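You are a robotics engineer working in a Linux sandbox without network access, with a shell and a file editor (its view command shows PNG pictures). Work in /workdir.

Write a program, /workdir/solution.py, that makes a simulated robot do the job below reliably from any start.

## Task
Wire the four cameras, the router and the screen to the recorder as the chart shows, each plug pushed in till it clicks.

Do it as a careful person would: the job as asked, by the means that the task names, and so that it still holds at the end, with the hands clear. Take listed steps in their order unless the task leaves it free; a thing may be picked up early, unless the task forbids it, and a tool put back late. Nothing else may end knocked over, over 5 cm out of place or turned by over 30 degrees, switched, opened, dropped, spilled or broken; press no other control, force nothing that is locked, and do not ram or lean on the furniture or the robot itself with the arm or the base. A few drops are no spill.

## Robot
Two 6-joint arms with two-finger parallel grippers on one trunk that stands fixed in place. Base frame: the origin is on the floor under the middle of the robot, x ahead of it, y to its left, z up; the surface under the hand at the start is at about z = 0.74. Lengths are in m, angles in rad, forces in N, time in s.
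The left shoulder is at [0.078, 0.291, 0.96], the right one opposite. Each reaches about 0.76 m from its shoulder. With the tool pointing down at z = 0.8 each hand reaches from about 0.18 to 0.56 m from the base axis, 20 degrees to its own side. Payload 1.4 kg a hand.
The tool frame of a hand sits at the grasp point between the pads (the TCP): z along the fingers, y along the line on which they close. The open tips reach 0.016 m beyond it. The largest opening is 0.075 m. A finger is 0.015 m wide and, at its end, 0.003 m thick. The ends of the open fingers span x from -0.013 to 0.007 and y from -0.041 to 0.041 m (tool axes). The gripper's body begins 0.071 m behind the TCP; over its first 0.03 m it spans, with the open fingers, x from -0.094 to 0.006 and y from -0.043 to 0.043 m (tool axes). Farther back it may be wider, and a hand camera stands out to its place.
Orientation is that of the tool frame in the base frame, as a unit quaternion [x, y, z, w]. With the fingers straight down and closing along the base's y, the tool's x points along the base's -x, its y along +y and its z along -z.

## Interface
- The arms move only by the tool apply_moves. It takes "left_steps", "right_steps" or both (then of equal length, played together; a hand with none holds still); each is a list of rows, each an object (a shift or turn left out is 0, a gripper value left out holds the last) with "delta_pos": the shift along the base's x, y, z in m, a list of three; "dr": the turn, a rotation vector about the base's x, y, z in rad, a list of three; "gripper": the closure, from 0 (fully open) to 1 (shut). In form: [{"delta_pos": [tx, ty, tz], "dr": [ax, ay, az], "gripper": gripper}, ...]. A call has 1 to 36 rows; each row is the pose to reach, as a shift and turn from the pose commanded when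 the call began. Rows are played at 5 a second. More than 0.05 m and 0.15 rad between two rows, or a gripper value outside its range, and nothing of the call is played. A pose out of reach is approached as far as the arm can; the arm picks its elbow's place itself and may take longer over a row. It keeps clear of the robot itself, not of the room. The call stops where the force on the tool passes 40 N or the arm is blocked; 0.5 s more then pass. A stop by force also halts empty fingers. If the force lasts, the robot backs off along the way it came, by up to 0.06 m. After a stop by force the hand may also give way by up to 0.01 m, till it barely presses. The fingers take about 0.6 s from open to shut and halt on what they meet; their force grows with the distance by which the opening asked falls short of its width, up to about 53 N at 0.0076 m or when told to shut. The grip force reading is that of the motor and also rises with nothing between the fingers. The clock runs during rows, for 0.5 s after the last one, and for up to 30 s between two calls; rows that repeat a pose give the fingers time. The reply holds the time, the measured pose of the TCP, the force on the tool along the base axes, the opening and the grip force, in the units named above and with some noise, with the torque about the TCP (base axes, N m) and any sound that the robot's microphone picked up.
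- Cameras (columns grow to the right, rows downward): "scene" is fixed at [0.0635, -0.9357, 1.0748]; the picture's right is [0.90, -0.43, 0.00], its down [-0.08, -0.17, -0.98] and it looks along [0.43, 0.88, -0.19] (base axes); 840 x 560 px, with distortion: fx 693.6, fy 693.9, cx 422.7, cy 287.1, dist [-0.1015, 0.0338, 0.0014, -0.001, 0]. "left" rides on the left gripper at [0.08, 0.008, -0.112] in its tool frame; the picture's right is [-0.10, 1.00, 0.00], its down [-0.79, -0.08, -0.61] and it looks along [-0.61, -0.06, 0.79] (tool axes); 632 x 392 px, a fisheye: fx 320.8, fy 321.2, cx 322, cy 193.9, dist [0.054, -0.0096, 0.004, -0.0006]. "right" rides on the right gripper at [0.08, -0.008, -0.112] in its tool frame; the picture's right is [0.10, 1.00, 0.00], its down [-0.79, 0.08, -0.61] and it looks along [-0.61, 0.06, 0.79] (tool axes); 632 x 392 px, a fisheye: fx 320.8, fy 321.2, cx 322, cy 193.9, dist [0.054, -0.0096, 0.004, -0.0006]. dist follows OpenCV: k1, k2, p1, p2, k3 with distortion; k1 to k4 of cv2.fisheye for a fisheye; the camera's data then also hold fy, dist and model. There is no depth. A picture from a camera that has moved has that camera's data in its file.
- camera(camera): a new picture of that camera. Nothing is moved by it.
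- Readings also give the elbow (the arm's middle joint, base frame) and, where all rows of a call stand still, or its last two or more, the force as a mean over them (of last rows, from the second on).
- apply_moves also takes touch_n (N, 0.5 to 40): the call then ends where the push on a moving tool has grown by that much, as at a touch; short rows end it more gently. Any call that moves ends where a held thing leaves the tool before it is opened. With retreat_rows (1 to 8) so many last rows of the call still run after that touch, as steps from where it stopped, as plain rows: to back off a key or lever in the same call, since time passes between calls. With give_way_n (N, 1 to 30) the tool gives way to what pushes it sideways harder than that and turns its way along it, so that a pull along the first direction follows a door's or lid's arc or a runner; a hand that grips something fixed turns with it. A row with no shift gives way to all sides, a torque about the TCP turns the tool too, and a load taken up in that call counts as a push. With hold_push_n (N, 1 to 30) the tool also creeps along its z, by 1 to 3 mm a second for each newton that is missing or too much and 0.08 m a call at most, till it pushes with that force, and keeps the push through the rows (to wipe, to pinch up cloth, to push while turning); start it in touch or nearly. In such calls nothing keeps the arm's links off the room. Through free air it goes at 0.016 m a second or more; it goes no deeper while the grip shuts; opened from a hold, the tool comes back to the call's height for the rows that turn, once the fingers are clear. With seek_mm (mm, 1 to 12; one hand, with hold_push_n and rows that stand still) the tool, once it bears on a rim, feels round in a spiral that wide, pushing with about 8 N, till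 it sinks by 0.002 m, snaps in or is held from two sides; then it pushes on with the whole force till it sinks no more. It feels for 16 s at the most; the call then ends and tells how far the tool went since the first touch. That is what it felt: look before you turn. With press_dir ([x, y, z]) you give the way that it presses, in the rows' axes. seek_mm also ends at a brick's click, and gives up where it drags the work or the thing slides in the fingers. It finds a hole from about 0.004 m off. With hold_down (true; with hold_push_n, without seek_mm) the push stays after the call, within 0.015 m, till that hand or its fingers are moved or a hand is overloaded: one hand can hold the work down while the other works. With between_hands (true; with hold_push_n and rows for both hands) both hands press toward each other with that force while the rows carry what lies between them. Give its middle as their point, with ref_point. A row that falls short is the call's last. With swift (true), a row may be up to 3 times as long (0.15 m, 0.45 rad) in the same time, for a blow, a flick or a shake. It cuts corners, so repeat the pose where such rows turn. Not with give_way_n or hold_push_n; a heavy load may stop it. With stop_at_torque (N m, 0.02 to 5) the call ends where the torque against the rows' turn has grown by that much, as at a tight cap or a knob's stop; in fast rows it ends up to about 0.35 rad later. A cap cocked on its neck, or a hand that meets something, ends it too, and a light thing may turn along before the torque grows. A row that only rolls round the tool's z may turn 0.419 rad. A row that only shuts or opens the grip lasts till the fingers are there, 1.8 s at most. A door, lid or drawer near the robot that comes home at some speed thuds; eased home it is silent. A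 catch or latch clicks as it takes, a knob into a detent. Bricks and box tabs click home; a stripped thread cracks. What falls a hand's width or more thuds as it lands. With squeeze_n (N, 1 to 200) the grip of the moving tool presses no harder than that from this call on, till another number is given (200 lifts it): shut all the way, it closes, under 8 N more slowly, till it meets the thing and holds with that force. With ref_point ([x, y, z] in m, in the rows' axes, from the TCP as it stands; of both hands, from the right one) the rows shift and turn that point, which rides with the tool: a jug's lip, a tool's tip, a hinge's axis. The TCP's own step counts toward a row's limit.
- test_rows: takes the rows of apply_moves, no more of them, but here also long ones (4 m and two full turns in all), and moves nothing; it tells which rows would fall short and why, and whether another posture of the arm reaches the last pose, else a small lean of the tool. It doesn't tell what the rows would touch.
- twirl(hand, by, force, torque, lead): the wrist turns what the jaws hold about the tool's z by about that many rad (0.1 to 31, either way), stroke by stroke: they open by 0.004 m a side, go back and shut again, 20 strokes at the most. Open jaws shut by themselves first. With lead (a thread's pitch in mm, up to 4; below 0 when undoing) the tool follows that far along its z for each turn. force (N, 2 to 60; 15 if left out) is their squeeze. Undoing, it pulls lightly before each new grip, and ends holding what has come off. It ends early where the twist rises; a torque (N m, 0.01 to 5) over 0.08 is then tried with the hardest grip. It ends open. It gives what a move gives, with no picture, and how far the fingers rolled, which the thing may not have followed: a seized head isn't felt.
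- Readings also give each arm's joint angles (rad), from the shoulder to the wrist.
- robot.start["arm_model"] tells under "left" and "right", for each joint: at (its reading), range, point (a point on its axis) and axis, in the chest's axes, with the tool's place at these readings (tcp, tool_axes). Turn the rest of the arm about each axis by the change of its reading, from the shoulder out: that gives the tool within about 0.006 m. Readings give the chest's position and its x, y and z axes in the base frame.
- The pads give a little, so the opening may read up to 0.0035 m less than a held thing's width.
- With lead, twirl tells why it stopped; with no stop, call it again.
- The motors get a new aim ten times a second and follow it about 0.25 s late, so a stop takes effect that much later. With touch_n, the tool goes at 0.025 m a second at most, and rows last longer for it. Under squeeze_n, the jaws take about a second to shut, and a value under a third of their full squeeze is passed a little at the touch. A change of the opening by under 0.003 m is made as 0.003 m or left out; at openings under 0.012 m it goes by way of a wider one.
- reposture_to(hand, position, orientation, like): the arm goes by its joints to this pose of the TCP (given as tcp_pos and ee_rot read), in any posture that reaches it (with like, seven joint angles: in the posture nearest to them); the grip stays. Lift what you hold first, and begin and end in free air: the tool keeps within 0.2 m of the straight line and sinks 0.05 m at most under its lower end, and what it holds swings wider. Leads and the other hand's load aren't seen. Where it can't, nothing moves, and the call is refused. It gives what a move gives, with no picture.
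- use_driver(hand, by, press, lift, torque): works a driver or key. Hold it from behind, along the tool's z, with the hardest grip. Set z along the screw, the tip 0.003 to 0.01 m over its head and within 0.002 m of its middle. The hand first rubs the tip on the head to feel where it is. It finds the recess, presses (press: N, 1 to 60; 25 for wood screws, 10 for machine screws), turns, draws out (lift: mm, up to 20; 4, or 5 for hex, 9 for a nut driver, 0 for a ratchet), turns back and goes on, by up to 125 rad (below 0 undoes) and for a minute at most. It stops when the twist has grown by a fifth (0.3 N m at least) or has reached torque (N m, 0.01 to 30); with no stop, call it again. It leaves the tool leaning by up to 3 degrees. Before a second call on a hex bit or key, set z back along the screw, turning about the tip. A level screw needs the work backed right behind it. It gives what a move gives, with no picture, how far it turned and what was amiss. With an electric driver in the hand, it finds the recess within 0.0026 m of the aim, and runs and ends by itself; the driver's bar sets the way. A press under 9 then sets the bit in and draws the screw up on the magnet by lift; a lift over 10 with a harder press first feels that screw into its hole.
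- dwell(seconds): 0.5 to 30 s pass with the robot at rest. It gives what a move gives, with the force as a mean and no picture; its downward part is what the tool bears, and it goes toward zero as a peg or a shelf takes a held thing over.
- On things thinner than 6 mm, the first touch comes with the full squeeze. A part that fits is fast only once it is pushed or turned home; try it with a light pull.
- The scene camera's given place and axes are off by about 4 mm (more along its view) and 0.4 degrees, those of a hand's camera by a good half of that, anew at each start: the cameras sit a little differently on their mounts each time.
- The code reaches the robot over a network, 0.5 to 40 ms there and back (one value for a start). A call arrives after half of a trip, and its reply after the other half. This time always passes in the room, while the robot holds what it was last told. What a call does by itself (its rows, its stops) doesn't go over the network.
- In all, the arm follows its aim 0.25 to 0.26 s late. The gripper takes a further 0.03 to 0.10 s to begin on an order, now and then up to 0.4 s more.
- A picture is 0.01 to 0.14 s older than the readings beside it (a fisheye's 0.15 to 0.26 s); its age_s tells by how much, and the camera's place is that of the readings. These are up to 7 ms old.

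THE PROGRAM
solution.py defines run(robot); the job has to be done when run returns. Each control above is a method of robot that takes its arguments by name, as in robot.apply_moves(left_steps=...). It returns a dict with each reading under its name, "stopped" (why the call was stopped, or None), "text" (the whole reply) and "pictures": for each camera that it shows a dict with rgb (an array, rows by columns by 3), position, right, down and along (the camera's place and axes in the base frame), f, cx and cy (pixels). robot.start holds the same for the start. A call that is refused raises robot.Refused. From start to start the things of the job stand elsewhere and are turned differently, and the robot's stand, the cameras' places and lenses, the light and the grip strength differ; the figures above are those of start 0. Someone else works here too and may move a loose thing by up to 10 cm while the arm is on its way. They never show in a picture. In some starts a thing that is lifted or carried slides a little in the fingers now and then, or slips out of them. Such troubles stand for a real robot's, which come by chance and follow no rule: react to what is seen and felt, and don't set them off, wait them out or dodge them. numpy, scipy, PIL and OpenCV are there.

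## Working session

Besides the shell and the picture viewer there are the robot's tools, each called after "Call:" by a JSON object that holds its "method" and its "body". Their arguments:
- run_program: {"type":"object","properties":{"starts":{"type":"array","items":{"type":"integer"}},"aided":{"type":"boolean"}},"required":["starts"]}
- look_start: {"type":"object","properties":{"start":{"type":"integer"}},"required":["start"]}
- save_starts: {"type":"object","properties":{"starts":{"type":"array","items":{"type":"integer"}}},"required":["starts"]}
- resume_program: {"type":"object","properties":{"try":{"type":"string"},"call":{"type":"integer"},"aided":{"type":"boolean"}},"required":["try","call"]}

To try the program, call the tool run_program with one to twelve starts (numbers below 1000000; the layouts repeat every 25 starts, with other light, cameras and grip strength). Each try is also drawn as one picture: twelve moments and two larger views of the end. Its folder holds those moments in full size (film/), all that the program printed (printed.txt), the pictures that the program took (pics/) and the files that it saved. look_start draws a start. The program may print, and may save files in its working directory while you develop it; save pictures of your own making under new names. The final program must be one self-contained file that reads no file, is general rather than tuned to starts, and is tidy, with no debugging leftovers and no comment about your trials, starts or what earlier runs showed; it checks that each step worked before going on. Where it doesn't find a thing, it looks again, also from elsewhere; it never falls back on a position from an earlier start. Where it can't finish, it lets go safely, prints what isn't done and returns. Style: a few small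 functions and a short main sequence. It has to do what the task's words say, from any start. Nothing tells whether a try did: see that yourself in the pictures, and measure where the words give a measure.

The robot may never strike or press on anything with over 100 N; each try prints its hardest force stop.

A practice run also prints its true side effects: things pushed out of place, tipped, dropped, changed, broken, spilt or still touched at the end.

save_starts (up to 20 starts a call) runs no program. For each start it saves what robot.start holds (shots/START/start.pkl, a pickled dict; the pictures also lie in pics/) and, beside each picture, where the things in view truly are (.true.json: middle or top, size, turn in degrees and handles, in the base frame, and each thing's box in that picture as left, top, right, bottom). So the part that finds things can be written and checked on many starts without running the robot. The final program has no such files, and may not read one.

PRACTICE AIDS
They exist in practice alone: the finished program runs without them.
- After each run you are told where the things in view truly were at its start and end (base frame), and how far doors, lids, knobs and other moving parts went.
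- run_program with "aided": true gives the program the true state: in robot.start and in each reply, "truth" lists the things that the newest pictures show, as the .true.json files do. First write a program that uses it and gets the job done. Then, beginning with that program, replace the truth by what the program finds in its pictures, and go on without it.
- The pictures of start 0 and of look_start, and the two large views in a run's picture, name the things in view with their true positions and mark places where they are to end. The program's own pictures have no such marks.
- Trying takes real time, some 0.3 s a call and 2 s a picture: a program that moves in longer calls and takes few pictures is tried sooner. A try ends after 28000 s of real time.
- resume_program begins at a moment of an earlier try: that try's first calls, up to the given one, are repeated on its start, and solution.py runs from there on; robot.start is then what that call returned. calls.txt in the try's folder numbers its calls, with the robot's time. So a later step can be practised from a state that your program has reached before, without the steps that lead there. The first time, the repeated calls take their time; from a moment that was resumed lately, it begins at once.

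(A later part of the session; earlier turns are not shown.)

```bash
cd /workdir && wc -l src/*.py && cat src/10_geometry.py src/20_view.py src/30_model.py
```

```text
  126 src/10_geometry.py
  164 src/20_view.py
  154 src/30_model.py
  242 src/40_plugs.py
  122 src/45_held.py
  285 src/50_arm.py
  399 src/60_pick.py
   81 src/65_regrip.py
  148 src/70_insert.py
  102 src/80_main.py
 1823 total
"""Wire four cameras, a router and a screen to a recorder.

Everything is planned in the bench frame: its origin lies on the table under the middle of the
recorder's front, x points into the devices, y to the left and z up.  Each arm learns where it
truly is in that frame from the labels and sockets that its hand camera sees.
"""
from collections import Counter
from dataclasses import dataclass, replace
from functools import cached_property, lru_cache
from itertools import combinations, pairwise, product

import cv2
import numpy as np
from scipy.ndimage import maximum_filter1d
from scipy.spatial import cKDTree
from scipy.spatial.transform import Rotation

# The chart: the colour of each lead, and the two sockets that it joins.  MONITOR is the screen's own socket.
CHART = {"white": ("ROUTER", "NET"), "black": ("MONITOR", "SCREEN"), "blue": ("GATE", "1"),
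         "red": ("4", "JETTY"), "yellow": ("2", "YARD"), "green": ("PORCH", "3")}
NEAR_LEADS = "white", "black"  # they join neighbouring sockets, and the other leads come to lie round them
SHELTER = .12                  # this far from the middle, nothing hangs out of the recorder's numbered sockets

# The row of devices: y of each socket, all at one height in the plane x = 0.
SOCKET_Y = {"YARD": .3650, "GATE": .2899, "ROUTER": .2019, "NET": .1150, "1": .0690, "2": .0230,
            "3": -.0229, "4": -.0689, "SCREEN": -.1149, "MONITOR": -.2077, "JETTY": -.3094, "PORCH": -.3842}
SOCKET_Z = .045
WIDE_OPEN = .075


# ---------------------------------------------------------------- geometry

def turn(vector):
    return cv2.Rodrigues(np.asarray(vector, float))[0]


def turn_vector(matrix):
    return Rotation.from_matrix(matrix).as_rotvec()


def unit(v):
    return v / (np.linalg.norm(v, axis=-1, keepdims=True) + 1e-12)


def wrap(angle):
    return (angle + np.pi) % (2 * np.pi) - np.pi


def excess(value, limit):
    return np.maximum(0, value - limit)


def flat(spots, z):
    """Points at this height, from x and y given as complex numbers."""
    return np.stack([spots.real, spots.imag, np.full(np.shape(spots), z)], axis=-1)


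class Pose:
    """A rigid placement: position p and rotation matrix R."""

    def __init__(self, p=(0, 0, 0), R=np.eye(3)):
        self.p, self.R = np.array(p, float), R

    def __mul__(self, other):
        return Pose(self.p + self.R @ other.p, self.R @ other.R)

    def __call__(self, points):
        return np.asarray(points) @ self.R.T + self.p

    def inverse(self):
        return Pose(-self.p @ self.R, self.R.T)

    def shifted(self, x=0., y=0., z=0.):
        return Pose(self.p + (x, y, z), self.R)

    def nudged(self, step):
        """This pose after a shift and a turn (six numbers) in its own axes."""
        return self * Pose(step[:3], turn(step[3:]))

    def step_to(self, other):
        between = self.inverse() * other
        return np.r_[between.p, turn_vector(between.R)]

    @property
    def spot(self):
        return complex(*self.p[:2])

    @property
    def heading(self):
        return np.arctan2(self.R[1, 0], self.R[0, 0])


def level(p, yaw=0.):
    return Pose(p, turn([0, 0, yaw]))


def tool_pose(p, yaw, tilt):
    """The fingers point down, then swing forward by tilt; forward is the direction yaw."""
    return Pose(p, turn([0, 0, yaw]) @ turn([0, np.pi - tilt, 0]))


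def tool_yaw(tool):
    return np.arctan2(-tool.R[0, 1], tool.R[1, 1])


def slopes(function, x, h=1e-5):
    """The value of a vector function and its Jacobian."""
    value = function(x)
    return value, np.stack([(function(x + h * e) - value) / h for e in np.eye(len(x))], axis=1)


def robust_fit(misfit, x, information, rounds=6):
    """Minimise misfit (in standard deviations) with a Gaussian prior about zero; outliers fade."""
    for k in range(rounds):
        e, J = slopes(misfit, x)
        scale = max(2., 1.5 * np.median(abs(e))) if k < rounds - 2 else 2.
        w = 1 / (1 + (e / scale) ** 2)
        known = J.T @ (J * w[:, None]) + information
        x = x - np.linalg.solve(known, J.T @ (w * e) + information @ x)
    return x, np.linalg.inv(known)


def peak_offset(a, b, c):
    return (a - c) / (2 * (a - 2 * b + c) - 1e-9)


# ---------------------------------------------------------------- pictures

def finger_corners(side, opening):
    """Corners of a hull round one finger (side is 1 or -1), in the tool frame."""
    hull = np.array([(.006, 0, .016), (.006, .003, .016), (-.003, 0, .016), (-.003, .003, .016),
                     (.003, 0, -.071), (.003, .026, -.056), (.003, .026, -.068), (-.07, 0, -.071)])
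    return (hull + (0, opening / 2, 0)) * (1, side, 1)


class View:
    """A picture of a hand camera with its lens and its place in the bench frame."""

    def __init__(self, picture, pose, mount, opening):
        self.rgb = picture["rgb"]
        self.focal = np.array([picture["f"], picture["fy"]])
        self.centre = np.array([picture["cx"], picture["cy"]])
        self.lens = np.array(picture["dist"], float)
        self.pose, self.mount, self.opening = pose, mount, opening
        self.marks, self.likenesses, self.leads = [], {}, {}

    def pixels(self, points, pose=None):
        pose = pose or self.pose
        v = (np.asarray(points) - pose.p) @ pose.R
        r = np.hypot(v[..., 0], v[..., 1]) + 1e-12
        a = np.arctan2(r, v[..., 2])
        bent = a * np.polyval(np.r_[self.lens[::-1], 1], a * a)
        return v[..., :2] * (bent / r)[..., None] * self.focal + self.centre

    def rays(self, pixels):
        v = (np.asarray(pixels) - self.centre) / self.focal
        a = bent = np.linalg.norm(v, axis=-1, keepdims=True) + 1e-12
        for _ in range(4):
            a = bent / np.polyval(np.r_[self.lens[::-1], 1], a * a)
        return np.concatenate([v / bent * np.sin(a), np.cos(a)], axis=-1) @ self.pose.R.T

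    def at_height(self, pixels, z):
        rays = self.rays(pixels)
        return self.pose.p + rays * (z - self.pose.p[2]) / np.minimum(rays[..., 2:], -1e-3)

    def shows_empty(self, socket):
        return any(np.allclose(mark, (0, SOCKET_Y[socket], SOCKET_Z)) for mark in self.marks)

    @cached_property
    def grey(self):
        return cv2.cvtColor(self.rgb, cv2.COLOR_RGB2GRAY).astype(np.float32)

    @cached_property
    def smooth(self):
        return cv2.GaussianBlur(self.rgb.astype(np.float32), (0, 0), .7)

    @cached_property
    def shades(self):
        return np.log(self.smooth + 10)

    @cached_property
    def clear(self):
        """1 where the camera looks past its own gripper, else 0."""
        mask = np.ones(self.rgb.shape[:2], np.uint8)
        body = [(x, y, z) for x in (-.094, -.04, .006) for y in np.linspace(-.046, .046, 5) for z in (-.069, -.11)]
        for part in (finger_corners(1, self.opening), finger_corners(-1, self.opening), body):
            cv2.fillConvexPoly(mask, cv2.convexHull(self.pixels(part, self.mount).round().astype(np.int32)), 0)
        return cv2.erode(mask, np.ones((7, 7), np.uint8)).astype(np.float32)


def sample(image, pixels):
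    """The image's values at these pixels; zero outside it."""
    where = np.asarray(pixels, np.float32)
    values = cv2.remap(image, where.reshape(len(where), -1, 2), None, cv2.INTER_LINEAR)
    return values.reshape(where.shape[:-1] + image.shape[2:])


# ---------------------------------------------------------------- the fronts of the devices

# Print on the fronts: text, y and z of its middle, width and height (mm); light ink 1, dark ink -1.
PRINT = [("YARD", 365.6, 65.05, 40, 10.6, -1), ("GATE", 290.1, 65.1, 40, 10.6, -1),
         ("ROUTER", 201.8, 65, 40, 7, -1), ("NET", 114.8, 65.2, 33, 11.6, 1), ("1", 68.9, 65.1, 8.5, 11.6, 1),
         ("2", 23.5, 65.15, 8.5, 11.6, 1), ("3", -22.6, 64.75, 8.7, 11.6, 1), ("4", -69.1, 64.75, 9.3, 11.6, 1),
         ("SCREEN", -114.4, 65.1, 40, 7, 1), ("SCREEN", -207.35, 65, 40, 7, 1),
         ("JETTY", -309.15, 65, 40, 9, -1), ("PORCH", -384, 65.05, 40, 8, -1), ("4", 43.3, 15.9, 7, 8.7, 1),
         ("CAMERA", 9, 16.2, 54.5, 8.7, 1), ("RECORDER", -57.9, 16.1, 71, 8.7, 1)]
# The typeface: blank before, width of and blank after each letter, in thousandths of its size.
LETTERS = dict(A=(25, 672, 25), C=(41, 651, 30), D=(67, 613, 42), E=(67, 561, 39), G=(41, 681, 56),
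               H=(67, 588, 67), J=(15, 475, 66), M=(67, 699, 67), N=(67, 588, 67), O=(41, 695, 42),
               P=(67, 566, 34), R=(67, 635, 20), S=(29, 599, 39), T=(11, 589, 11), U=(60, 601, 61),
               Y=(17, 633, 17))
DOTS = 8  # dots per millimetre in the drawings of the marks


def draw_letter(letter):
    sheet = np.zeros((160, 160), np.uint8)
    cv2.putText(sheet, letter, (20, 110), cv2.FONT_HERSHEY_SIMPLEX, 3.4, 255, 15)
    if letter == "1":
        cv2.line(sheet, (38, 110), (76, 110), 255, 13)
    x, y, w, h = cv2.boundingRect(sheet)
    return sheet[y:y + h, x:x + w] / 255


def draw_word(text, width, height):
    ends = np.cumsum([LETTERS.get(letter, (40, 476, 40)) for letter in text]).reshape(-1, 3)[:, :2]
    ends = ((ends - ends.min()) / np.ptp(ends) * width * DOTS).round().astype(int)
    sheet = np.zeros((int(height * DOTS), ends.max()))
    for letter, (a, b) in zip(text, ends):
        sheet[:, a:b] = cv2.resize(draw_letter(letter), (b - a, len(sheet)), interpolation=cv2.INTER_AREA)
    return sheet


def draw_socket(name):
    width, height = (15.2, 5.8) if name in CHART["black"] else (13, 9.3)
    rim, hole = (-.3, -1) if name in ("YARD", "GATE", "ROUTER", "JETTY", "PORCH") else (.8, -.3)
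    return np.pad(np.full((int(height * DOTS), int(width * DOTS)), float(hole)), 7, constant_values=rim)


def with_margin(sheet):
    spare = [int(np.ceil(n / DOTS / 2 + 2)) * 2 * DOTS - n for n in sheet.shape]
    return np.pad(sheet, [(n // 2, n - n // 2) for n in spare]).astype(np.float32)


@lru_cache(None)
def front_marks():
    """Every label and socket, as its place in the bench frame and a drawing of it."""
    words = [((.0003, y / 1000, z / 1000), ink * draw_word(text, w, h)) for text, y, z, w, h, ink in PRINT]
    sockets = [((0, y, SOCKET_Z), draw_socket(name)) for name, y in SOCKET_Y.items()]
    return [(np.array(place), with_margin(sheet)) for place, sheet in words + sockets]


def match_mark(view, place, drawing, reach, grain):
    """Where on the front plane the view shows this mark, within reach (mm across and up), or None."""
    half = np.array(drawing.shape) / DOTS / 2000
    probe = view.pixels(place + [(0, 0, 0), (0, .001, 0), (0, 0, .001)])
    blur = np.linalg.norm(np.linalg.inv((probe[1:] - probe[0]).T), axis=1)
    if reach[0] < 20:
        area = [(0, a * half[1], b * half[0]) for a in np.linspace(-1, 1, 7) for b in (-1, 1)]
        if blur.max() > 2.6 or sample(view.clear, view.pixels(place + area)).min() < .5:
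            return None
    blur = np.minimum(blur, 2) * DOTS * .9
    wanted = cv2.GaussianBlur(drawing, (0, 0), sigmaX=blur[0], sigmaY=blur[1], borderType=cv2.BORDER_REPLICATE)
    wanted = cv2.resize(wanted, None, fx=1 / DOTS / grain, fy=1 / DOTS / grain, interpolation=cv2.INTER_AREA)
    spare = (np.array(reach) / grain).astype(int)
    y, z = np.meshgrid(*[((n - 1) / 2 - np.arange(n)) * grain / 1000 for n in wanted.shape[::-1] + 2 * spare])
    seen = sample(view.grey, view.pixels(place + np.dstack([0 * y, y, z])))
    score = cv2.matchTemplate(seen, wanted, cv2.TM_CCOEFF_NORMED)
    _, best, _, (i, j) = cv2.minMaxLoc(score)
    if best < .65 or not (0 < i < 2 * spare[0] and 0 < j < 2 * spare[1]):
        return None
    at = np.array([i + peak_offset(*score[j, i - 1:i + 2]), j + peak_offset(*score[j - 1:j + 2, i])])
    return place + np.r_[0, (spare - at) * grain / 1000]


def match_marks(view, reach, grain):
    """Marks that the view shows and that agree with one another: their places and their pixels."""
    pairs = [(place, match_mark(view, place, drawing, reach, grain)) for place, drawing in front_marks()]
    pairs = np.array([pair for pair in pairs if pair[1] is not None]).reshape(-1, 2, 3)
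    if reach[0] > 5:
        a, b = (pairs[..., 1] + 1j * pairs[..., 2]).T
        agreed = np.zeros(len(a), bool)
        for i, j in combinations(range(len(a)), 2):
            stretch = (b[i] - b[j]) / (a[i] - a[j])
            near = abs(b[i] + stretch * (a - a[i]) - b) < .005
            if abs(stretch - 1) < .2 and near.sum() > agreed.sum():
                agreed = near
        pairs = pairs[agreed]
    return pairs[:, 0], view.pixels(pairs[:, 1])


# ---------------------------------------------------------------- where an arm truly is

JOINTS = [0, 1, 3, 4, 5, 6]  # the readings that belong to moving joints


class ArmModel:
    """Kinematics of one arm and a running estimate of how the true arm departs from its readings."""

    OFFSET, BENCH, MOUNT, SAG, PLAY = slice(0, 6), slice(6, 12), slice(12, 18), 18, slice(19, 25)
    PLAY_SPREAD = np.array([.003, .002, .003, .004, .004, .004])
    WAIST = Pose((.08, 0, .65))  # where the stand bends under a push
    STAND_EDGE = .151, .854      # x and z of the stand's upper front edge
    # Balls round the hand (middle in the tool frame, radius) that the robot keeps off itself.
    BALLS = np.array([(.086, 0, -.124, .028), (0, .016, 0, .026), (0, -.016, 0, .026),
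                      (-.013, .021, -.056, .04), (-.013, -.021, -.056, .04), (-.07, 0, -.08, .06)])

    def __init__(self, start, side):
        model, picture = start["arm_model"][side], start["pictures"][side]
        chest = np.array(start["chest position"])
        self.rest = np.array(model["at"])[JOINTS]
        self.limits = np.array(model["range"])[JOINTS].T
        self.points = np.array(model["point"])[JOINTS] + chest
        self.axes = unit(np.array(model["axis"])[JOINTS])
        self.rest_tool = Pose(chest + model["tcp"], turn(turn_vector(np.array(model["tool_axes"]).T)))
        camera = np.array([picture[axis] for axis in ("right", "down", "along")]).T
        self.q = np.array(start[side + "_joint angles"])[JOINTS]
        self.given_mount = self.read_tool(self.q).inverse() * Pose(picture["position"], turn(turn_vector(camera)))
        self.sway = Pose()
        self.state = np.zeros(25)
        self.state[self.OFFSET] = 0, .004, .012, 0, 0, 0
        self.state[self.BENCH] = .5, -.05, .74, 0, 0, 0
        self.state[self.SAG] = .04
        spread = np.r_[.008, .008, .012, .06, .03, .06, .1, .15, .006, .003, .003, .04,
                       [.0015] * 3, [.003] * 3, .02, self.PLAY_SPREAD]
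        self.doubt = np.diag(spread ** 2)

    def links(self, q):
        """How each link has moved from rest at these joint angles."""
        moved, result = Pose(), []
        for point, axis, angle in zip(self.points, self.axes, q - self.rest):
            R = turn(axis * angle)
            moved = moved * Pose(point - R @ point, R)
            result.append(moved)
        return result

    def read_tool(self, q):
        """The tool in the base frame, as the robot itself reckons it."""
        return self.links(q)[-1] * self.rest_tool

    def bench(self, state=None):
        return self.sway.nudged((self.state if state is None else state)[self.BENCH])

    def mount(self, state=None):
        return self.given_mount.nudged((self.state if state is None else state)[self.MOUNT])

    def true_angles(self, q, state):
        angles = q + state[self.OFFSET] + state[self.PLAY]
        angles[1] += state[self.SAG] * (.26 * np.sin(q[1]) + .25 * np.sin(q[1] + q[2]) - .35)
        return angles

    def tool(self, q, state=None):
        """The true tool in the bench frame."""
        state = self.state if state is None else state
        return self.bench(state).inverse() * self.read_tool(self.true_angles(q, state))

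    def camera(self, state=None):
        return self.tool(self.q, state) * self.mount(state)

    def solve(self, tool, q=None):
        """Joint readings that put the true tool at this pose, or None."""
        goal = self.bench() * tool
        if q is None:
            out = goal.p - self.points[0]
            bearing = np.arctan2(out[1], out[0])
            q = np.array([bearing, .7, 1.5, .5, 1.57, wrap(bearing - tool_yaw(goal))])
            q[[0, 5]] *= self.axes[0, 2]
        for _ in range(25):
            links = self.links(self.true_angles(q, self.state))
            now = links[-1] * self.rest_tool
            miss = np.r_[goal.p - now.p, cv2.Rodrigues(goal.R @ now.R.T)[0].ravel()]
            if abs(miss).max() < 3e-5:
                return q
            axes = np.array([link.R @ axis for link, axis in zip(links, self.axes)])
            arms = now.p - np.array([link(point) for link, point in zip(links, self.points)])
            J = np.vstack([np.cross(axes, arms).T, axes.T])
            step = np.linalg.solve(J.T @ J + 1e-6 * np.eye(6), J.T @ miss)
            q = q + step * min(1, .4 / abs(step).max())
        return None

    def body_gap(self, q):
        """How far the hand is from the stand and from its own upper arm, both as read and in truth."""
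        links = self.links(q)
        tools = links[-1] * self.rest_tool, self.read_tool(self.true_angles(q, self.state))
        balls = np.array([tool(self.BALLS[:, :3]) for tool in tools])
        upper_arm = links[1](np.linspace(*self.points[1:3], 14))
        to_arm = np.linalg.norm(balls[:, :, None] - upper_arm, axis=3).min(axis=2) - .048
        to_stand = np.linalg.norm(np.maximum(balls[..., ::2] - self.STAND_EDGE, 0), axis=2)
        return (np.minimum(to_arm, to_stand) - self.BALLS[:, 3]).min()

    def leeway(self, q):
        """How far (rad) these angles are from a joint limit, a straight elbow and the robot's body."""
        if q is None:
            return -1.
        return min((q - self.limits[0]).min(), (self.limits[1] - q).min(), q[2] - .45, 10 * self.body_gap(q))

    def moved_to(self, q, lean):
        """Take new readings and the stand's backward lean; what was known of a joint's play fades as it turns."""
        self.sway = self.WAIST * Pose(R=turn([0, lean, 0])) * self.WAIST.inverse()
        keep = np.ones(25)
        keep[self.PLAY] = .97 * np.exp(-abs(q - self.q) / .1)
        self.q, self.state = q, self.state * keep
        self.doubt = self.doubt * np.outer(keep, keep)
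        self.doubt[self.PLAY, self.PLAY] += np.diag(self.PLAY_SPREAD ** 2 * (1 - keep[self.PLAY] ** 2))

    def learn(self, view, first=None):
        """Place the view by the marks in it and improve the estimate; first holds rough matches, if any."""
        expected = self.camera()
        _, H = slopes(lambda state: expected.step_to(self.camera(state)), self.state)
        spread = H @ self.doubt @ H.T
        prior, step = np.linalg.inv(spread), np.zeros(6)
        stages = [(None, None, 2.)] * (first is not None) + [((10, 10), .5, .5), ((2, 2), .25, .15)]
        for reach, grain, noise in stages:
            places, pixels = match_marks(view, reach, grain) if reach else first
            if len(places) < 2:
                view.pose = expected
                return
            step, left = robust_fit(lambda s: (view.pixels(places, expected.nudged(s)) - pixels).ravel() / noise,
                                    step, prior, 6 if reach else 12)
            view.pose = expected.nudged(step)
        marks = places[np.linalg.norm(view.pixels(places) - pixels, axis=1) < .7]
        if len(marks) < 2 or (len(marks) < 6 and step @ prior @ step > 40):
            view.pose = expected
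            return
        gain = self.doubt @ H.T @ prior
        self.doubt = self.doubt - gain @ (spread - left) @ gain.T
        for _ in range(3):
            self.state = self.state + gain @ (step - expected.step_to(self.camera()))
        view.mount, view.marks = self.mount(), marks

    def find_bench(self, view):
        """Search the whole view for the row of devices; tell whether it was found."""
        saved = self.state.copy(), self.doubt.copy()
        trials = []
        for distance in np.arange(.40, .63, .03):
            self.state[self.BENCH.start] = distance
            view.pose = self.camera()
            trials.append((match_marks(view, (220, 50), 1), distance))
        first, self.state[self.BENCH.start] = max(trials, key=lambda trial: len(trial[0][0]))
        self.learn(view, first)
        if len(view.marks) < 8:
            self.state, self.doubt = saved
        return len(view.marks) >= 8
```

```bash
cd /workdir && cat src/40_plugs.py src/45_held.py
```

```text
# ---------------------------------------------------------------- plugs in pictures

@dataclass(frozen=True)
class Shape:
    """A plug about the middle of its body: x toward the nose, y across its wide face."""
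    half: tuple          # half length, width and height of the body
    corner: float        # radius of the body's edges
    boot: tuple          # length of the conical boot, its radius at the body and at the cord
    nose: float          # length of the metal nose
    nose_top: float      # half its height


NETWORK_PLUG = Shape((.014, .008, .0065), .002, (.012, .0051, .003), .013, .004)
SCREEN_PLUG = Shape((.014, .010, .0065), .002, (.012, .0051, .003), .010, .0023)
LYING_Z = .0065  # height of the middle of a plug that lies flat


def shape_of(colour):
    return SCREEN_PLUG if colour == "black" else NETWORK_PLUG


def outline(shape, eye):
    """Points on a plug's outline as seen from eye, their outward normals, and which lie on the boot."""
    core = np.array(shape.half) - shape.corner
    points, normals = [], []
    for along, (i, j) in enumerate([(1, 2), (0, 2), (0, 1)]):
        for a, b in product((-1, 1), repeat=2):
            if (a * eye[i] > core[i]) != (b * eye[j] > core[j]):
                edge = np.zeros((int(core[along] / .0006) + 1, 3))
                edge[:, along], edge[:, i], edge[:, j] = np.linspace(-1, 1, len(edge)), a, b
                normal = unit(np.cross(np.eye(3)[along], edge[0] * core - eye))
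                normal *= np.sign(normal @ (edge[0] * core))
                points.append(edge * core + shape.corner * normal)
                normals.append(np.tile(normal, (len(edge), 1)))
    body = sum(map(len, points))
    share = np.linspace(.1, .95, 10)[:, None]
    spine = (-shape.half[0] - share * shape.boot[0]) * (1, 0, 0)
    for side in (-1, 1):
        normal = side * unit(np.cross((1, 0, 0), eye))
        points.append(spine + (shape.boot[1] + share * (shape.boot[2] - shape.boot[1])) * normal)
        normals.append(np.tile(normal, (len(share), 1)))
    points, normals = np.vstack(points), np.vstack(normals)
    boot = np.arange(len(points)) >= body
    beside_body = ((points - eye) @ normals[:body].T).max(axis=1) > shape.corner + .001
    shown = ~boot | beside_body
    return points[shown], normals[shown], boot[shown]


def before_stem(eye, points):
    """Which of these points are seen against the plug's own boot or nose."""
    stem = np.array([(-.0165, .0045), (-.02, .004), (-.024, .0035), (.0185, .006), (.0215, .006)])
    offsets = np.cross(unit(points - eye)[:, None], stem[:, :1] * (1, 0, 0) - eye)
    return (np.linalg.norm(offsets, axis=2) < stem[:, 1]).any(axis=1)


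def wood_colour(view):
    """The colour of the bare table in this view."""
    spots = [(x, y, 0) for x in np.arange(-.3, -.02, .01) for y in np.arange(-.45, .45, .01)]
    pixels = view.pixels(spots)
    colours = sample(view.smooth, pixels)[sample(view.clear, pixels) > .5]
    return np.median(colours, axis=0) if len(colours) > 20 else np.array([190., 160, 120])


def paleness(r, g, b):
    """How far each pixel is on the way from the yellowish wood around it (0) to grey (1)."""
    pale = (b - g) / .3
    wood = ((abs(pale) < .45) & (abs(r - g) < .15) & (g > -.8)).astype(np.float32)
    around = [cv2.blur(cv2.blur(layer, (41, 41)), (41, 41)) for layer in (pale * wood, wood)]
    return pale - around[0] / (around[1] + .02)


def likeness(view, colour):
    """For each pixel, from 0 to 1, how much it looks like a lead of this colour."""
    if colour not in view.likenesses:
        wood = np.log(wood_colour(view) + 10).astype(np.float32)
        r, g, b = np.moveaxis(view.shades - wood, 2, 0)
        tint = wood[0] - wood[2]
        margins = {"blue": lambda: [(b - r - tint - .35) / .3, (b - g - .6 * tint - .1) / .2],
                   "green": lambda: [(g - r - .4 * tint - .2) / .25, (g - b + .6 * tint - .2) / .2],
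                   "red": lambda: [(r - g - .5) / .3],
                   "yellow": lambda: [(g - b - .38) / .3, 1.8 - abs(r - g - .05) / .2, (g + 1) / .3],
                   "white": lambda: [(paleness(r, g, b) - .28) / .25, (b + .4) / .2, (r + .7) / .2, (.3 - r + g) / .1],
                   "black": lambda: [(-r - .9) / .4, (-g - .8) / .4, (-b - .55) / .4, 2 - abs(r - g + .3 * tint) / .2]}
        view.likenesses[colour] = np.clip(.5 + np.min(margins[colour](), axis=0), 0, 1).astype(np.float32)
    return view.likenesses[colour]


def lead_mask(view, colour):
    """1 where a pixel belongs to a long stretch of this colour, rather than to a glint or a speck of shadow."""
    if colour not in view.leads:
        mask = (likeness(view, colour) * view.clear > .4).astype(np.uint8)
        if colour in ("white", "black"):  # the blurred rim of a blue or green lead looks grey
            mask &= cv2.dilate(likeness(view, "blue") + likeness(view, "green"), np.ones((5, 5))) < .7
        mask = cv2.morphologyEx(mask, cv2.MORPH_OPEN, np.ones((2, 2)))
        _, labels, boxes, _ = cv2.connectedComponentsWithStats(mask)
        view.leads[colour] = (mask * (np.hypot(*boxes[:, 2:4].T) > 35)[labels]).astype(np.float32)
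    return view.leads[colour]


def covered(views, colours, points, unseen=.5):
    """For each point, whether a lead of these colours lies there in the newest view that shows it."""
    result = np.full(np.shape(points)[:-1], unseen)
    for view in views:
        pixels = view.pixels(points)
        shown = (sample(view.clear, pixels) > .5) & (np.linalg.norm(points - view.pose.p, axis=-1) < .45)
        result = np.where(shown, np.max([sample(lead_mask(view, colour), pixels) for colour in colours], axis=0), result)
    return result


def find_edges(view, colour, pose, reach):
    """For points on the plug's expected outline, the nearby edges in the picture."""
    points, normals, _ = outline(shape_of(colour), pose.inverse()(view.pose.p))
    at = view.pixels(pose(points))
    out = unit(view.pixels(pose(points + 1e-4 * normals)) - at)
    offsets = np.arange(-reach - 2, reach + 2.1, .5)
    line = at[:, None] + offsets[:, None] * out[:, None]
    colours, like = sample(view.smooth, line), sample(likeness(view, colour), line)
    contrast = np.linalg.norm(colours[:, 6:-2] - colours[:, 2:-6], axis=2)
    drop = np.clip(like[:, :-8] - like[:, 8:], 0, 1)
    rows = np.arange(len(points))
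    best = np.clip((contrast * np.minimum(drop, .4)).argmax(axis=1), 1, contrast.shape[1] - 2)
    before, peak, after = (contrast[rows, best + k] for k in (-1, 0, 1))
    found = at + (offsets[best + 4] + .5 * np.clip(peak_offset(before, peak, after), -1, 1))[:, None] * out
    shown = sample(view.clear, at) > .5
    good = shown & (drop[rows, best] > .25) & (peak > 8) & (peak >= np.maximum(before, after))
    return points[good], found[good], out[good], shown.sum()


def fit_plug(views, colour, about, spread, reaches):
    """Fit the plug's outline to the views, near the pose about with this spread in its own axes.

    Returns its pose and the share of the outline that was found.
    """
    step, prior = np.zeros(6), np.diag(np.array(spread) ** -2.)
    for reach in reaches:
        edges = [(view, *find_edges(view, colour, about.nudged(step), reach)) for view in views]

        def misfit(s):
            trial = about.nudged(s)
            return np.concatenate([((view.pixels(trial(points)) - found) * out).sum(axis=1)
                                   for view, points, found, out, _ in edges])

        if len(misfit(step)) < 8:
            return about, 0.
        step, _ = robust_fit(lambda s: misfit(s) / (.2 + .15 * reach), step, prior, 4)
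    return about.nudged(step), (abs(misfit(step)) < 1).sum() / sum(edge[-1] for edge in edges)


def nose_contrast(view, shape, pose, shifts):
    """From 0 to 1, how much the metal nose, whatever it mirrors, stands out from what is beside it."""
    spine = np.array([(shape.half[0] + share * shape.nose, 0, .002) for share in (.55, .7, .85)])
    aside = .0105 * unit(np.cross((1, 0, 0), pose.inverse()(view.pose.p)))
    metal, *beside = (sample(view.shades, view.pixels(pose(spine + k * aside)) + shifts[:, None]) for k in (0, -1, 1))
    step = np.linalg.norm(beside - metal, axis=3).min(axis=0)
    return (step ** 2 / (step ** 2 + .02)).mean(axis=1)


def outline_contrast(view, colour, pose, shifts):
    """How well the colour fills the plug's outline, and no more, for each shift of it in the picture."""
    shape, eye = shape_of(colour), pose.inverse()(view.pose.p)
    points, normals, boot = outline(shape, eye)
    cord = [(-shape.half[0] - back, 0, 0) for back in (.004, .009, .014, .017, .02, .023)]
    ahead = [(shape.half[0] + front, 0, 0) for front in (.018, .021, .024)]
    inner, outer, behind, before = (sample(likeness(view, colour), view.pixels(pose(p)) + shifts[:, None])
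                                    for p in (points - .0015 * normals, points + .002 * normals, cord, ahead))
    fill = inner - np.where(before_stem(eye, points + .002 * normals) & ~boot, .15, .9) * outer
    return .55 * fill[:, ~boot].mean(axis=1) + .18 * fill[:, boot].sum(axis=1) / max(boot.sum(), 1) \
        + .17 * behind.mean(axis=1) - .12 * before.mean(axis=1) + .12 * nose_contrast(view, shape, pose, shifts)


@dataclass
class Sighting:
    pose: Pose
    quality: float
    view: View

    @property
    def lying(self):
        return level(self.pose.p, self.pose.heading)


def best_fills(view, colour, spot, yaws, steps):
    """For a plug that lies near this spot, and for each yaw: how well it can fit, and where."""
    scale = np.linalg.norm(spot - view.pose.p) / view.focal[0]
    shifts = np.array(list(product(steps / scale, repeat=2)))
    scores = np.array([outline_contrast(view, colour, level(spot, yaw), shifts) for yaw in yaws])
    return scores.max(axis=1), view.at_height(view.pixels(spot) + shifts[scores.argmax(axis=1)], LYING_Z)


def sight(view, colour, spot, yaw):
    """Fit a plug that lies about so."""
    yaws = yaw + np.linspace(-.16, .16, 5)
    scores, places = best_fills(view, colour, spot, yaws, np.linspace(-.004, .004, 9))
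    guess = level(places[scores.argmax()], yaws[scores.argmax()])
    pose, found = fit_plug([view], colour, guess, (.005, .005, .0003, .05, .02, .2), (3, 2))
    return Sighting(pose, (found + outline_contrast(view, colour, pose, np.zeros((1, 2)))[0]) / 2, view)


def spot_plugs(view, colour, near=None):
    """Loose plugs of this colour that the view shows on the table, the clearest first."""
    mask = (likeness(view, colour) * view.clear > .5).astype(np.uint8)
    thickness = cv2.distanceTransform(np.pad(cv2.medianBlur(mask, 3), 1), cv2.DIST_L2, 5)[1:-1, 1:-1]
    rows, columns = np.nonzero((thickness > 2.9) & (thickness >= cv2.dilate(thickness, np.ones((7, 7)))))
    spots = view.at_height(np.c_[columns, rows], LYING_Z)
    scale = np.linalg.norm(spots - view.pose.p, axis=1) / view.focal[0]
    radius = thickness[rows, columns] * scale
    likely = (radius > .0042) & (radius < .015) & (spots[:, 0] < -.005) & (spots[:, 0] > -.4) & (scale < .0015)
    if near is not None:
        likely &= np.linalg.norm(spots - near, axis=1) < .035
    yaws = np.linspace(-np.pi, np.pi, 24, endpoint=False)
    tried, sightings = [], []
    for spot in spots[likely][np.argsort(-radius[likely])]:
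        if len(tried) > 11 or any(np.linalg.norm(spot - other) < .012 for other in tried):
            continue
        tried.append(spot)
        scores, places = best_fills(view, colour, spot, yaws, np.linspace(-.009, .009, 11))
        for i in (scores.argmax(), max((scores.argmax() + np.arange(11, 14)) % 24, key=lambda i: scores[i])):
            if scores[i] > max(.45, scores.max() - .15):
                sightings.append(sight(view, colour, places[i], yaws[i]))
    return distinct([s for s in sightings if s.quality > .55 and s.pose.p[0] + .02 * abs(s.pose.R[0, 0]) < -.003])


def distinct(sightings):
    kept = []
    for sighting in sorted(sightings, key=lambda s: -s.quality):
        if all(np.linalg.norm(sighting.pose.p - other.pose.p) > .014 for other in kept):
            kept.append(sighting)
    return kept


def cord_places(views, colour, plug):
    """Places along a lying plug's cord, in the plug's frame, each with its distance along the cord."""
    at, heading, bends = -.026, 0., np.linspace(-.5, .5, 21)
    for length in np.arange(.038, .24, .012):
        rays = at - np.outer(np.exp(1j * (heading + bends)), np.linspace(.003, .024, 8))
        like = covered(views, [colour], plug(flat(rays, -.003)), 0.).mean(axis=1)
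        if like.max() < .3:
            return
        heading += np.average(bends, weights=np.exp(15 * like - 3 * abs(bends)))
        at -= .012 * np.exp(1j * heading)
        yield level(flat(at, -.003), heading), length

# ---------------------------------------------------------------- a plug between the fingers
# Poses in this part are in the frame of the hand's own camera, where a held plug stands still.

REAR_EDGES = ["top", "bottom", "left", "right", "boot"]


@lru_cache(None)
def edges_from_behind(shape):
    """The edges of a held plug that its own hand's camera sees: for each, points and their normals."""
    x, y, z = shape.half
    across, up = np.linspace(-y + .0025, y - .0025, 14), np.linspace(-z + .002, z - .002, 10)
    along = np.linspace(-x + .004, x - .002, 12)
    rim = np.array([(0, np.sin(a), np.cos(a)) for a in np.linspace(-1.6, 1.6, 14)])
    edges = dict(top=([(-x + .0014, a, z - .0001) for a in across], (0, 0, 1)),
                 bottom=([(-x + .0008, a, -z + .0003) for a in 1.15 * across if abs(a) > .004], (0, 0, -1)),
                 left=([(-x + .002, y, a) for a in up], (0, 1, 0)),
                 right=([(-x + .002, -y, a) for a in up], (0, -1, 0)),
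                 boot=(rim * shape.boot[1] - (x, 0, 0), rim),
                 left_flank=([(a, y, z - .002) for a in along], (0, 1, 0)),
                 right_flank=([(a, -y, z - .002) for a in along], (0, -1, 0)),
                 front=([(x - .0014, a, z - .0001) for a in across], (0, 0, 1)),
                 tip=([(x + shape.nose, .8 * a, shape.nose_top) for a in across], (0, 0, 1)))
    return {name: (np.array(points), np.broadcast_to(normals, np.shape(points)))
            for name, (points, normals) in edges.items()}


def edge_pixels(view, plug, edge):
    """Where an edge lies in the picture, and the way out across it."""
    at = view.pixels(plug(edge[0]), Pose())
    return at, unit(view.pixels(plug(edge[0] + 1e-4 * edge[1]), Pose()) - at)


def edge_strength(views, plug, edge, shifts):
    """From 0 to 1, how plainly all views show one even edge there, for each shift of it in the picture."""
    at, out = edge_pixels(views[0], plug, edge)
    at = at + shifts[:, None]
    steps = np.array([sample(view.shades, at + out) - sample(view.shades, at - out) for view in views])
    steps = np.linalg.norm(np.median(steps, axis=2), axis=2)
    strengths = steps / (steps + .2)
    return (strengths.mean(axis=0) + strengths.min(axis=0)) / 2


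def colour_share(views, colour, pixels, shifts):
    return np.mean([sample(likeness(view, colour), pixels + shifts[:, None]) for view in views], axis=(0, 2))


def colour_drop(views, colour, plug, edge, shifts):
    """How much more of the colour lies just inside an edge than just outside it."""
    at, out = edge_pixels(views[0], plug, edge)
    return colour_share(views, colour, at - 3 * out, shifts) - colour_share(views, colour, at + 3 * out, shifts)


def rear_fits(views, colour, plug, reach, asides):
    """For shifts of a held plug up the picture: the best move, that move in pixels and how well the rear fits."""
    shape = shape_of(colour)
    edges, rear = edges_from_behind(shape), plug((-shape.half[0], 0, 0))
    ups = np.arange(-reach, reach, .0003)
    moves = np.array(list(product(ups, asides))) @ [unit(np.cross(rear, plug.R[:, 1])), plug.R[:, 1]]
    shifts = views[0].pixels(rear + moves, Pose()) - views[0].pixels(rear, Pose())
    face = [(-shape.half[0], a * (shape.half[1] - .002), b) for a in (-1, 1) for b in np.linspace(-.0045, .0045, 5)]
    score = .7 * np.mean([edge_strength(views, plug, edges[name], shifts) for name in REAR_EDGES], axis=0) \
        + .15 * colour_share(views, colour, views[0].pixels(plug(face), Pose()), shifts) \
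        + .15 * colour_drop(views, colour, plug, edges["bottom"], shifts)
    best = score.reshape(len(ups), -1).argmax(axis=1) + len(asides) * np.arange(len(ups))
    return moves[best], shifts[best], score[best]


def front_edges(shape, plug):
    """The body's front edge and, where it stands out beyond that, the end of the nose."""
    eye = plug.inverse().p
    slope = (eye[2] - shape.half[2]) / (shape.half[0] - eye[0])
    return ["front", "tip"] if shape.nose * slope - shape.half[2] + shape.nose_top > .0012 else ["front"]


def front_fits(views, colour, plug, shifts):
    edges = edges_from_behind(shape_of(colour))
    strengths = [edge_strength(views, plug, edges[name], shifts) for name in front_edges(shape_of(colour), plug)]
    return .85 * np.mean(strengths, axis=0) + .15 * colour_drop(views, colour, plug, edges["front"], shifts)


def tipped(plug, shape, pitch, yaw=0.):
    """A plug turned nose down, and to the left, about its rear face."""
    rear = Pose((-shape.half[0], 0, 0))
    return plug * rear * Pose(R=turn([0, pitch, yaw])) * rear.inverse()


def refine_held(views, colour, plug):
    """Fit the edges of a held plug finely; between the pads it can only shift and pitch."""
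    names = REAR_EDGES + ["left_flank", "right_flank"] + front_edges(shape_of(colour), plug)
    prior = np.diag(np.array((.0001, .002, .002, .004, .1, .004)) ** -2.)
    offsets = np.arange(-1.5, 1.6, .25)
    found = []
    for view, name in product(views, names):
        edge = edges_from_behind(shape_of(colour))[name]
        at, out = edge_pixels(view, plug, edge)
        line = sample(view.smooth, at[:, None] + np.arange(-2, 2.1, .25)[:, None] * out[:, None])
        steps = np.linalg.norm(line[:, 4:] - line[:, :-4], axis=2)
        best = steps.argmax(axis=1)
        good = (best > 0) & (best < len(offsets) - 1) & (steps.max(axis=1) > 6)
        found.append(np.c_[edge[0], at + offsets[best][:, None] * out, out][good])
    points, pixels, out = np.split(np.vstack(found), (3, 5), axis=1)

    def misfit(step):
        return ((views[0].pixels(plug.nudged(step)(points), Pose()) - pixels) * out).sum(axis=1) / .5

    return plug.nudged(robust_fit(misfit, np.zeros(6), prior)[0]) if len(points) else plug


def see_held(views, colour, expected, sideways=.0036):
    """The pose of a held plug, and from 0 to 1 how plainly the views show it."""
    shape = shape_of(colour)
    moves, shifts, rear = rear_fits(views, colour, expected, .012, np.arange(-sideways, sideways + .0001, .0004))
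    rear = rear * (rear >= maximum_filter1d(rear, 7))
    eye = expected.inverse().p - (-shape.half[0], 0, shape.half[2])
    pitches = np.arange(-.6, max(np.arctan2(eye[2], -eye[0]) - .07, 0), .01)
    front = np.array([front_fits(views, colour, tipped(expected, shape, pitch), shifts) for pitch in pitches])
    score = rear + .6 * front - .035 * np.log1p((pitches[:, None] / .08) ** 2)
    i, j = np.unravel_index(score.argmax(), score.shape)
    plug = tipped(expected, shape, pitches[i]).shifted(*moves[j])
    return refine_held(views, colour, plug), min(rear[j], front[i, j])
```

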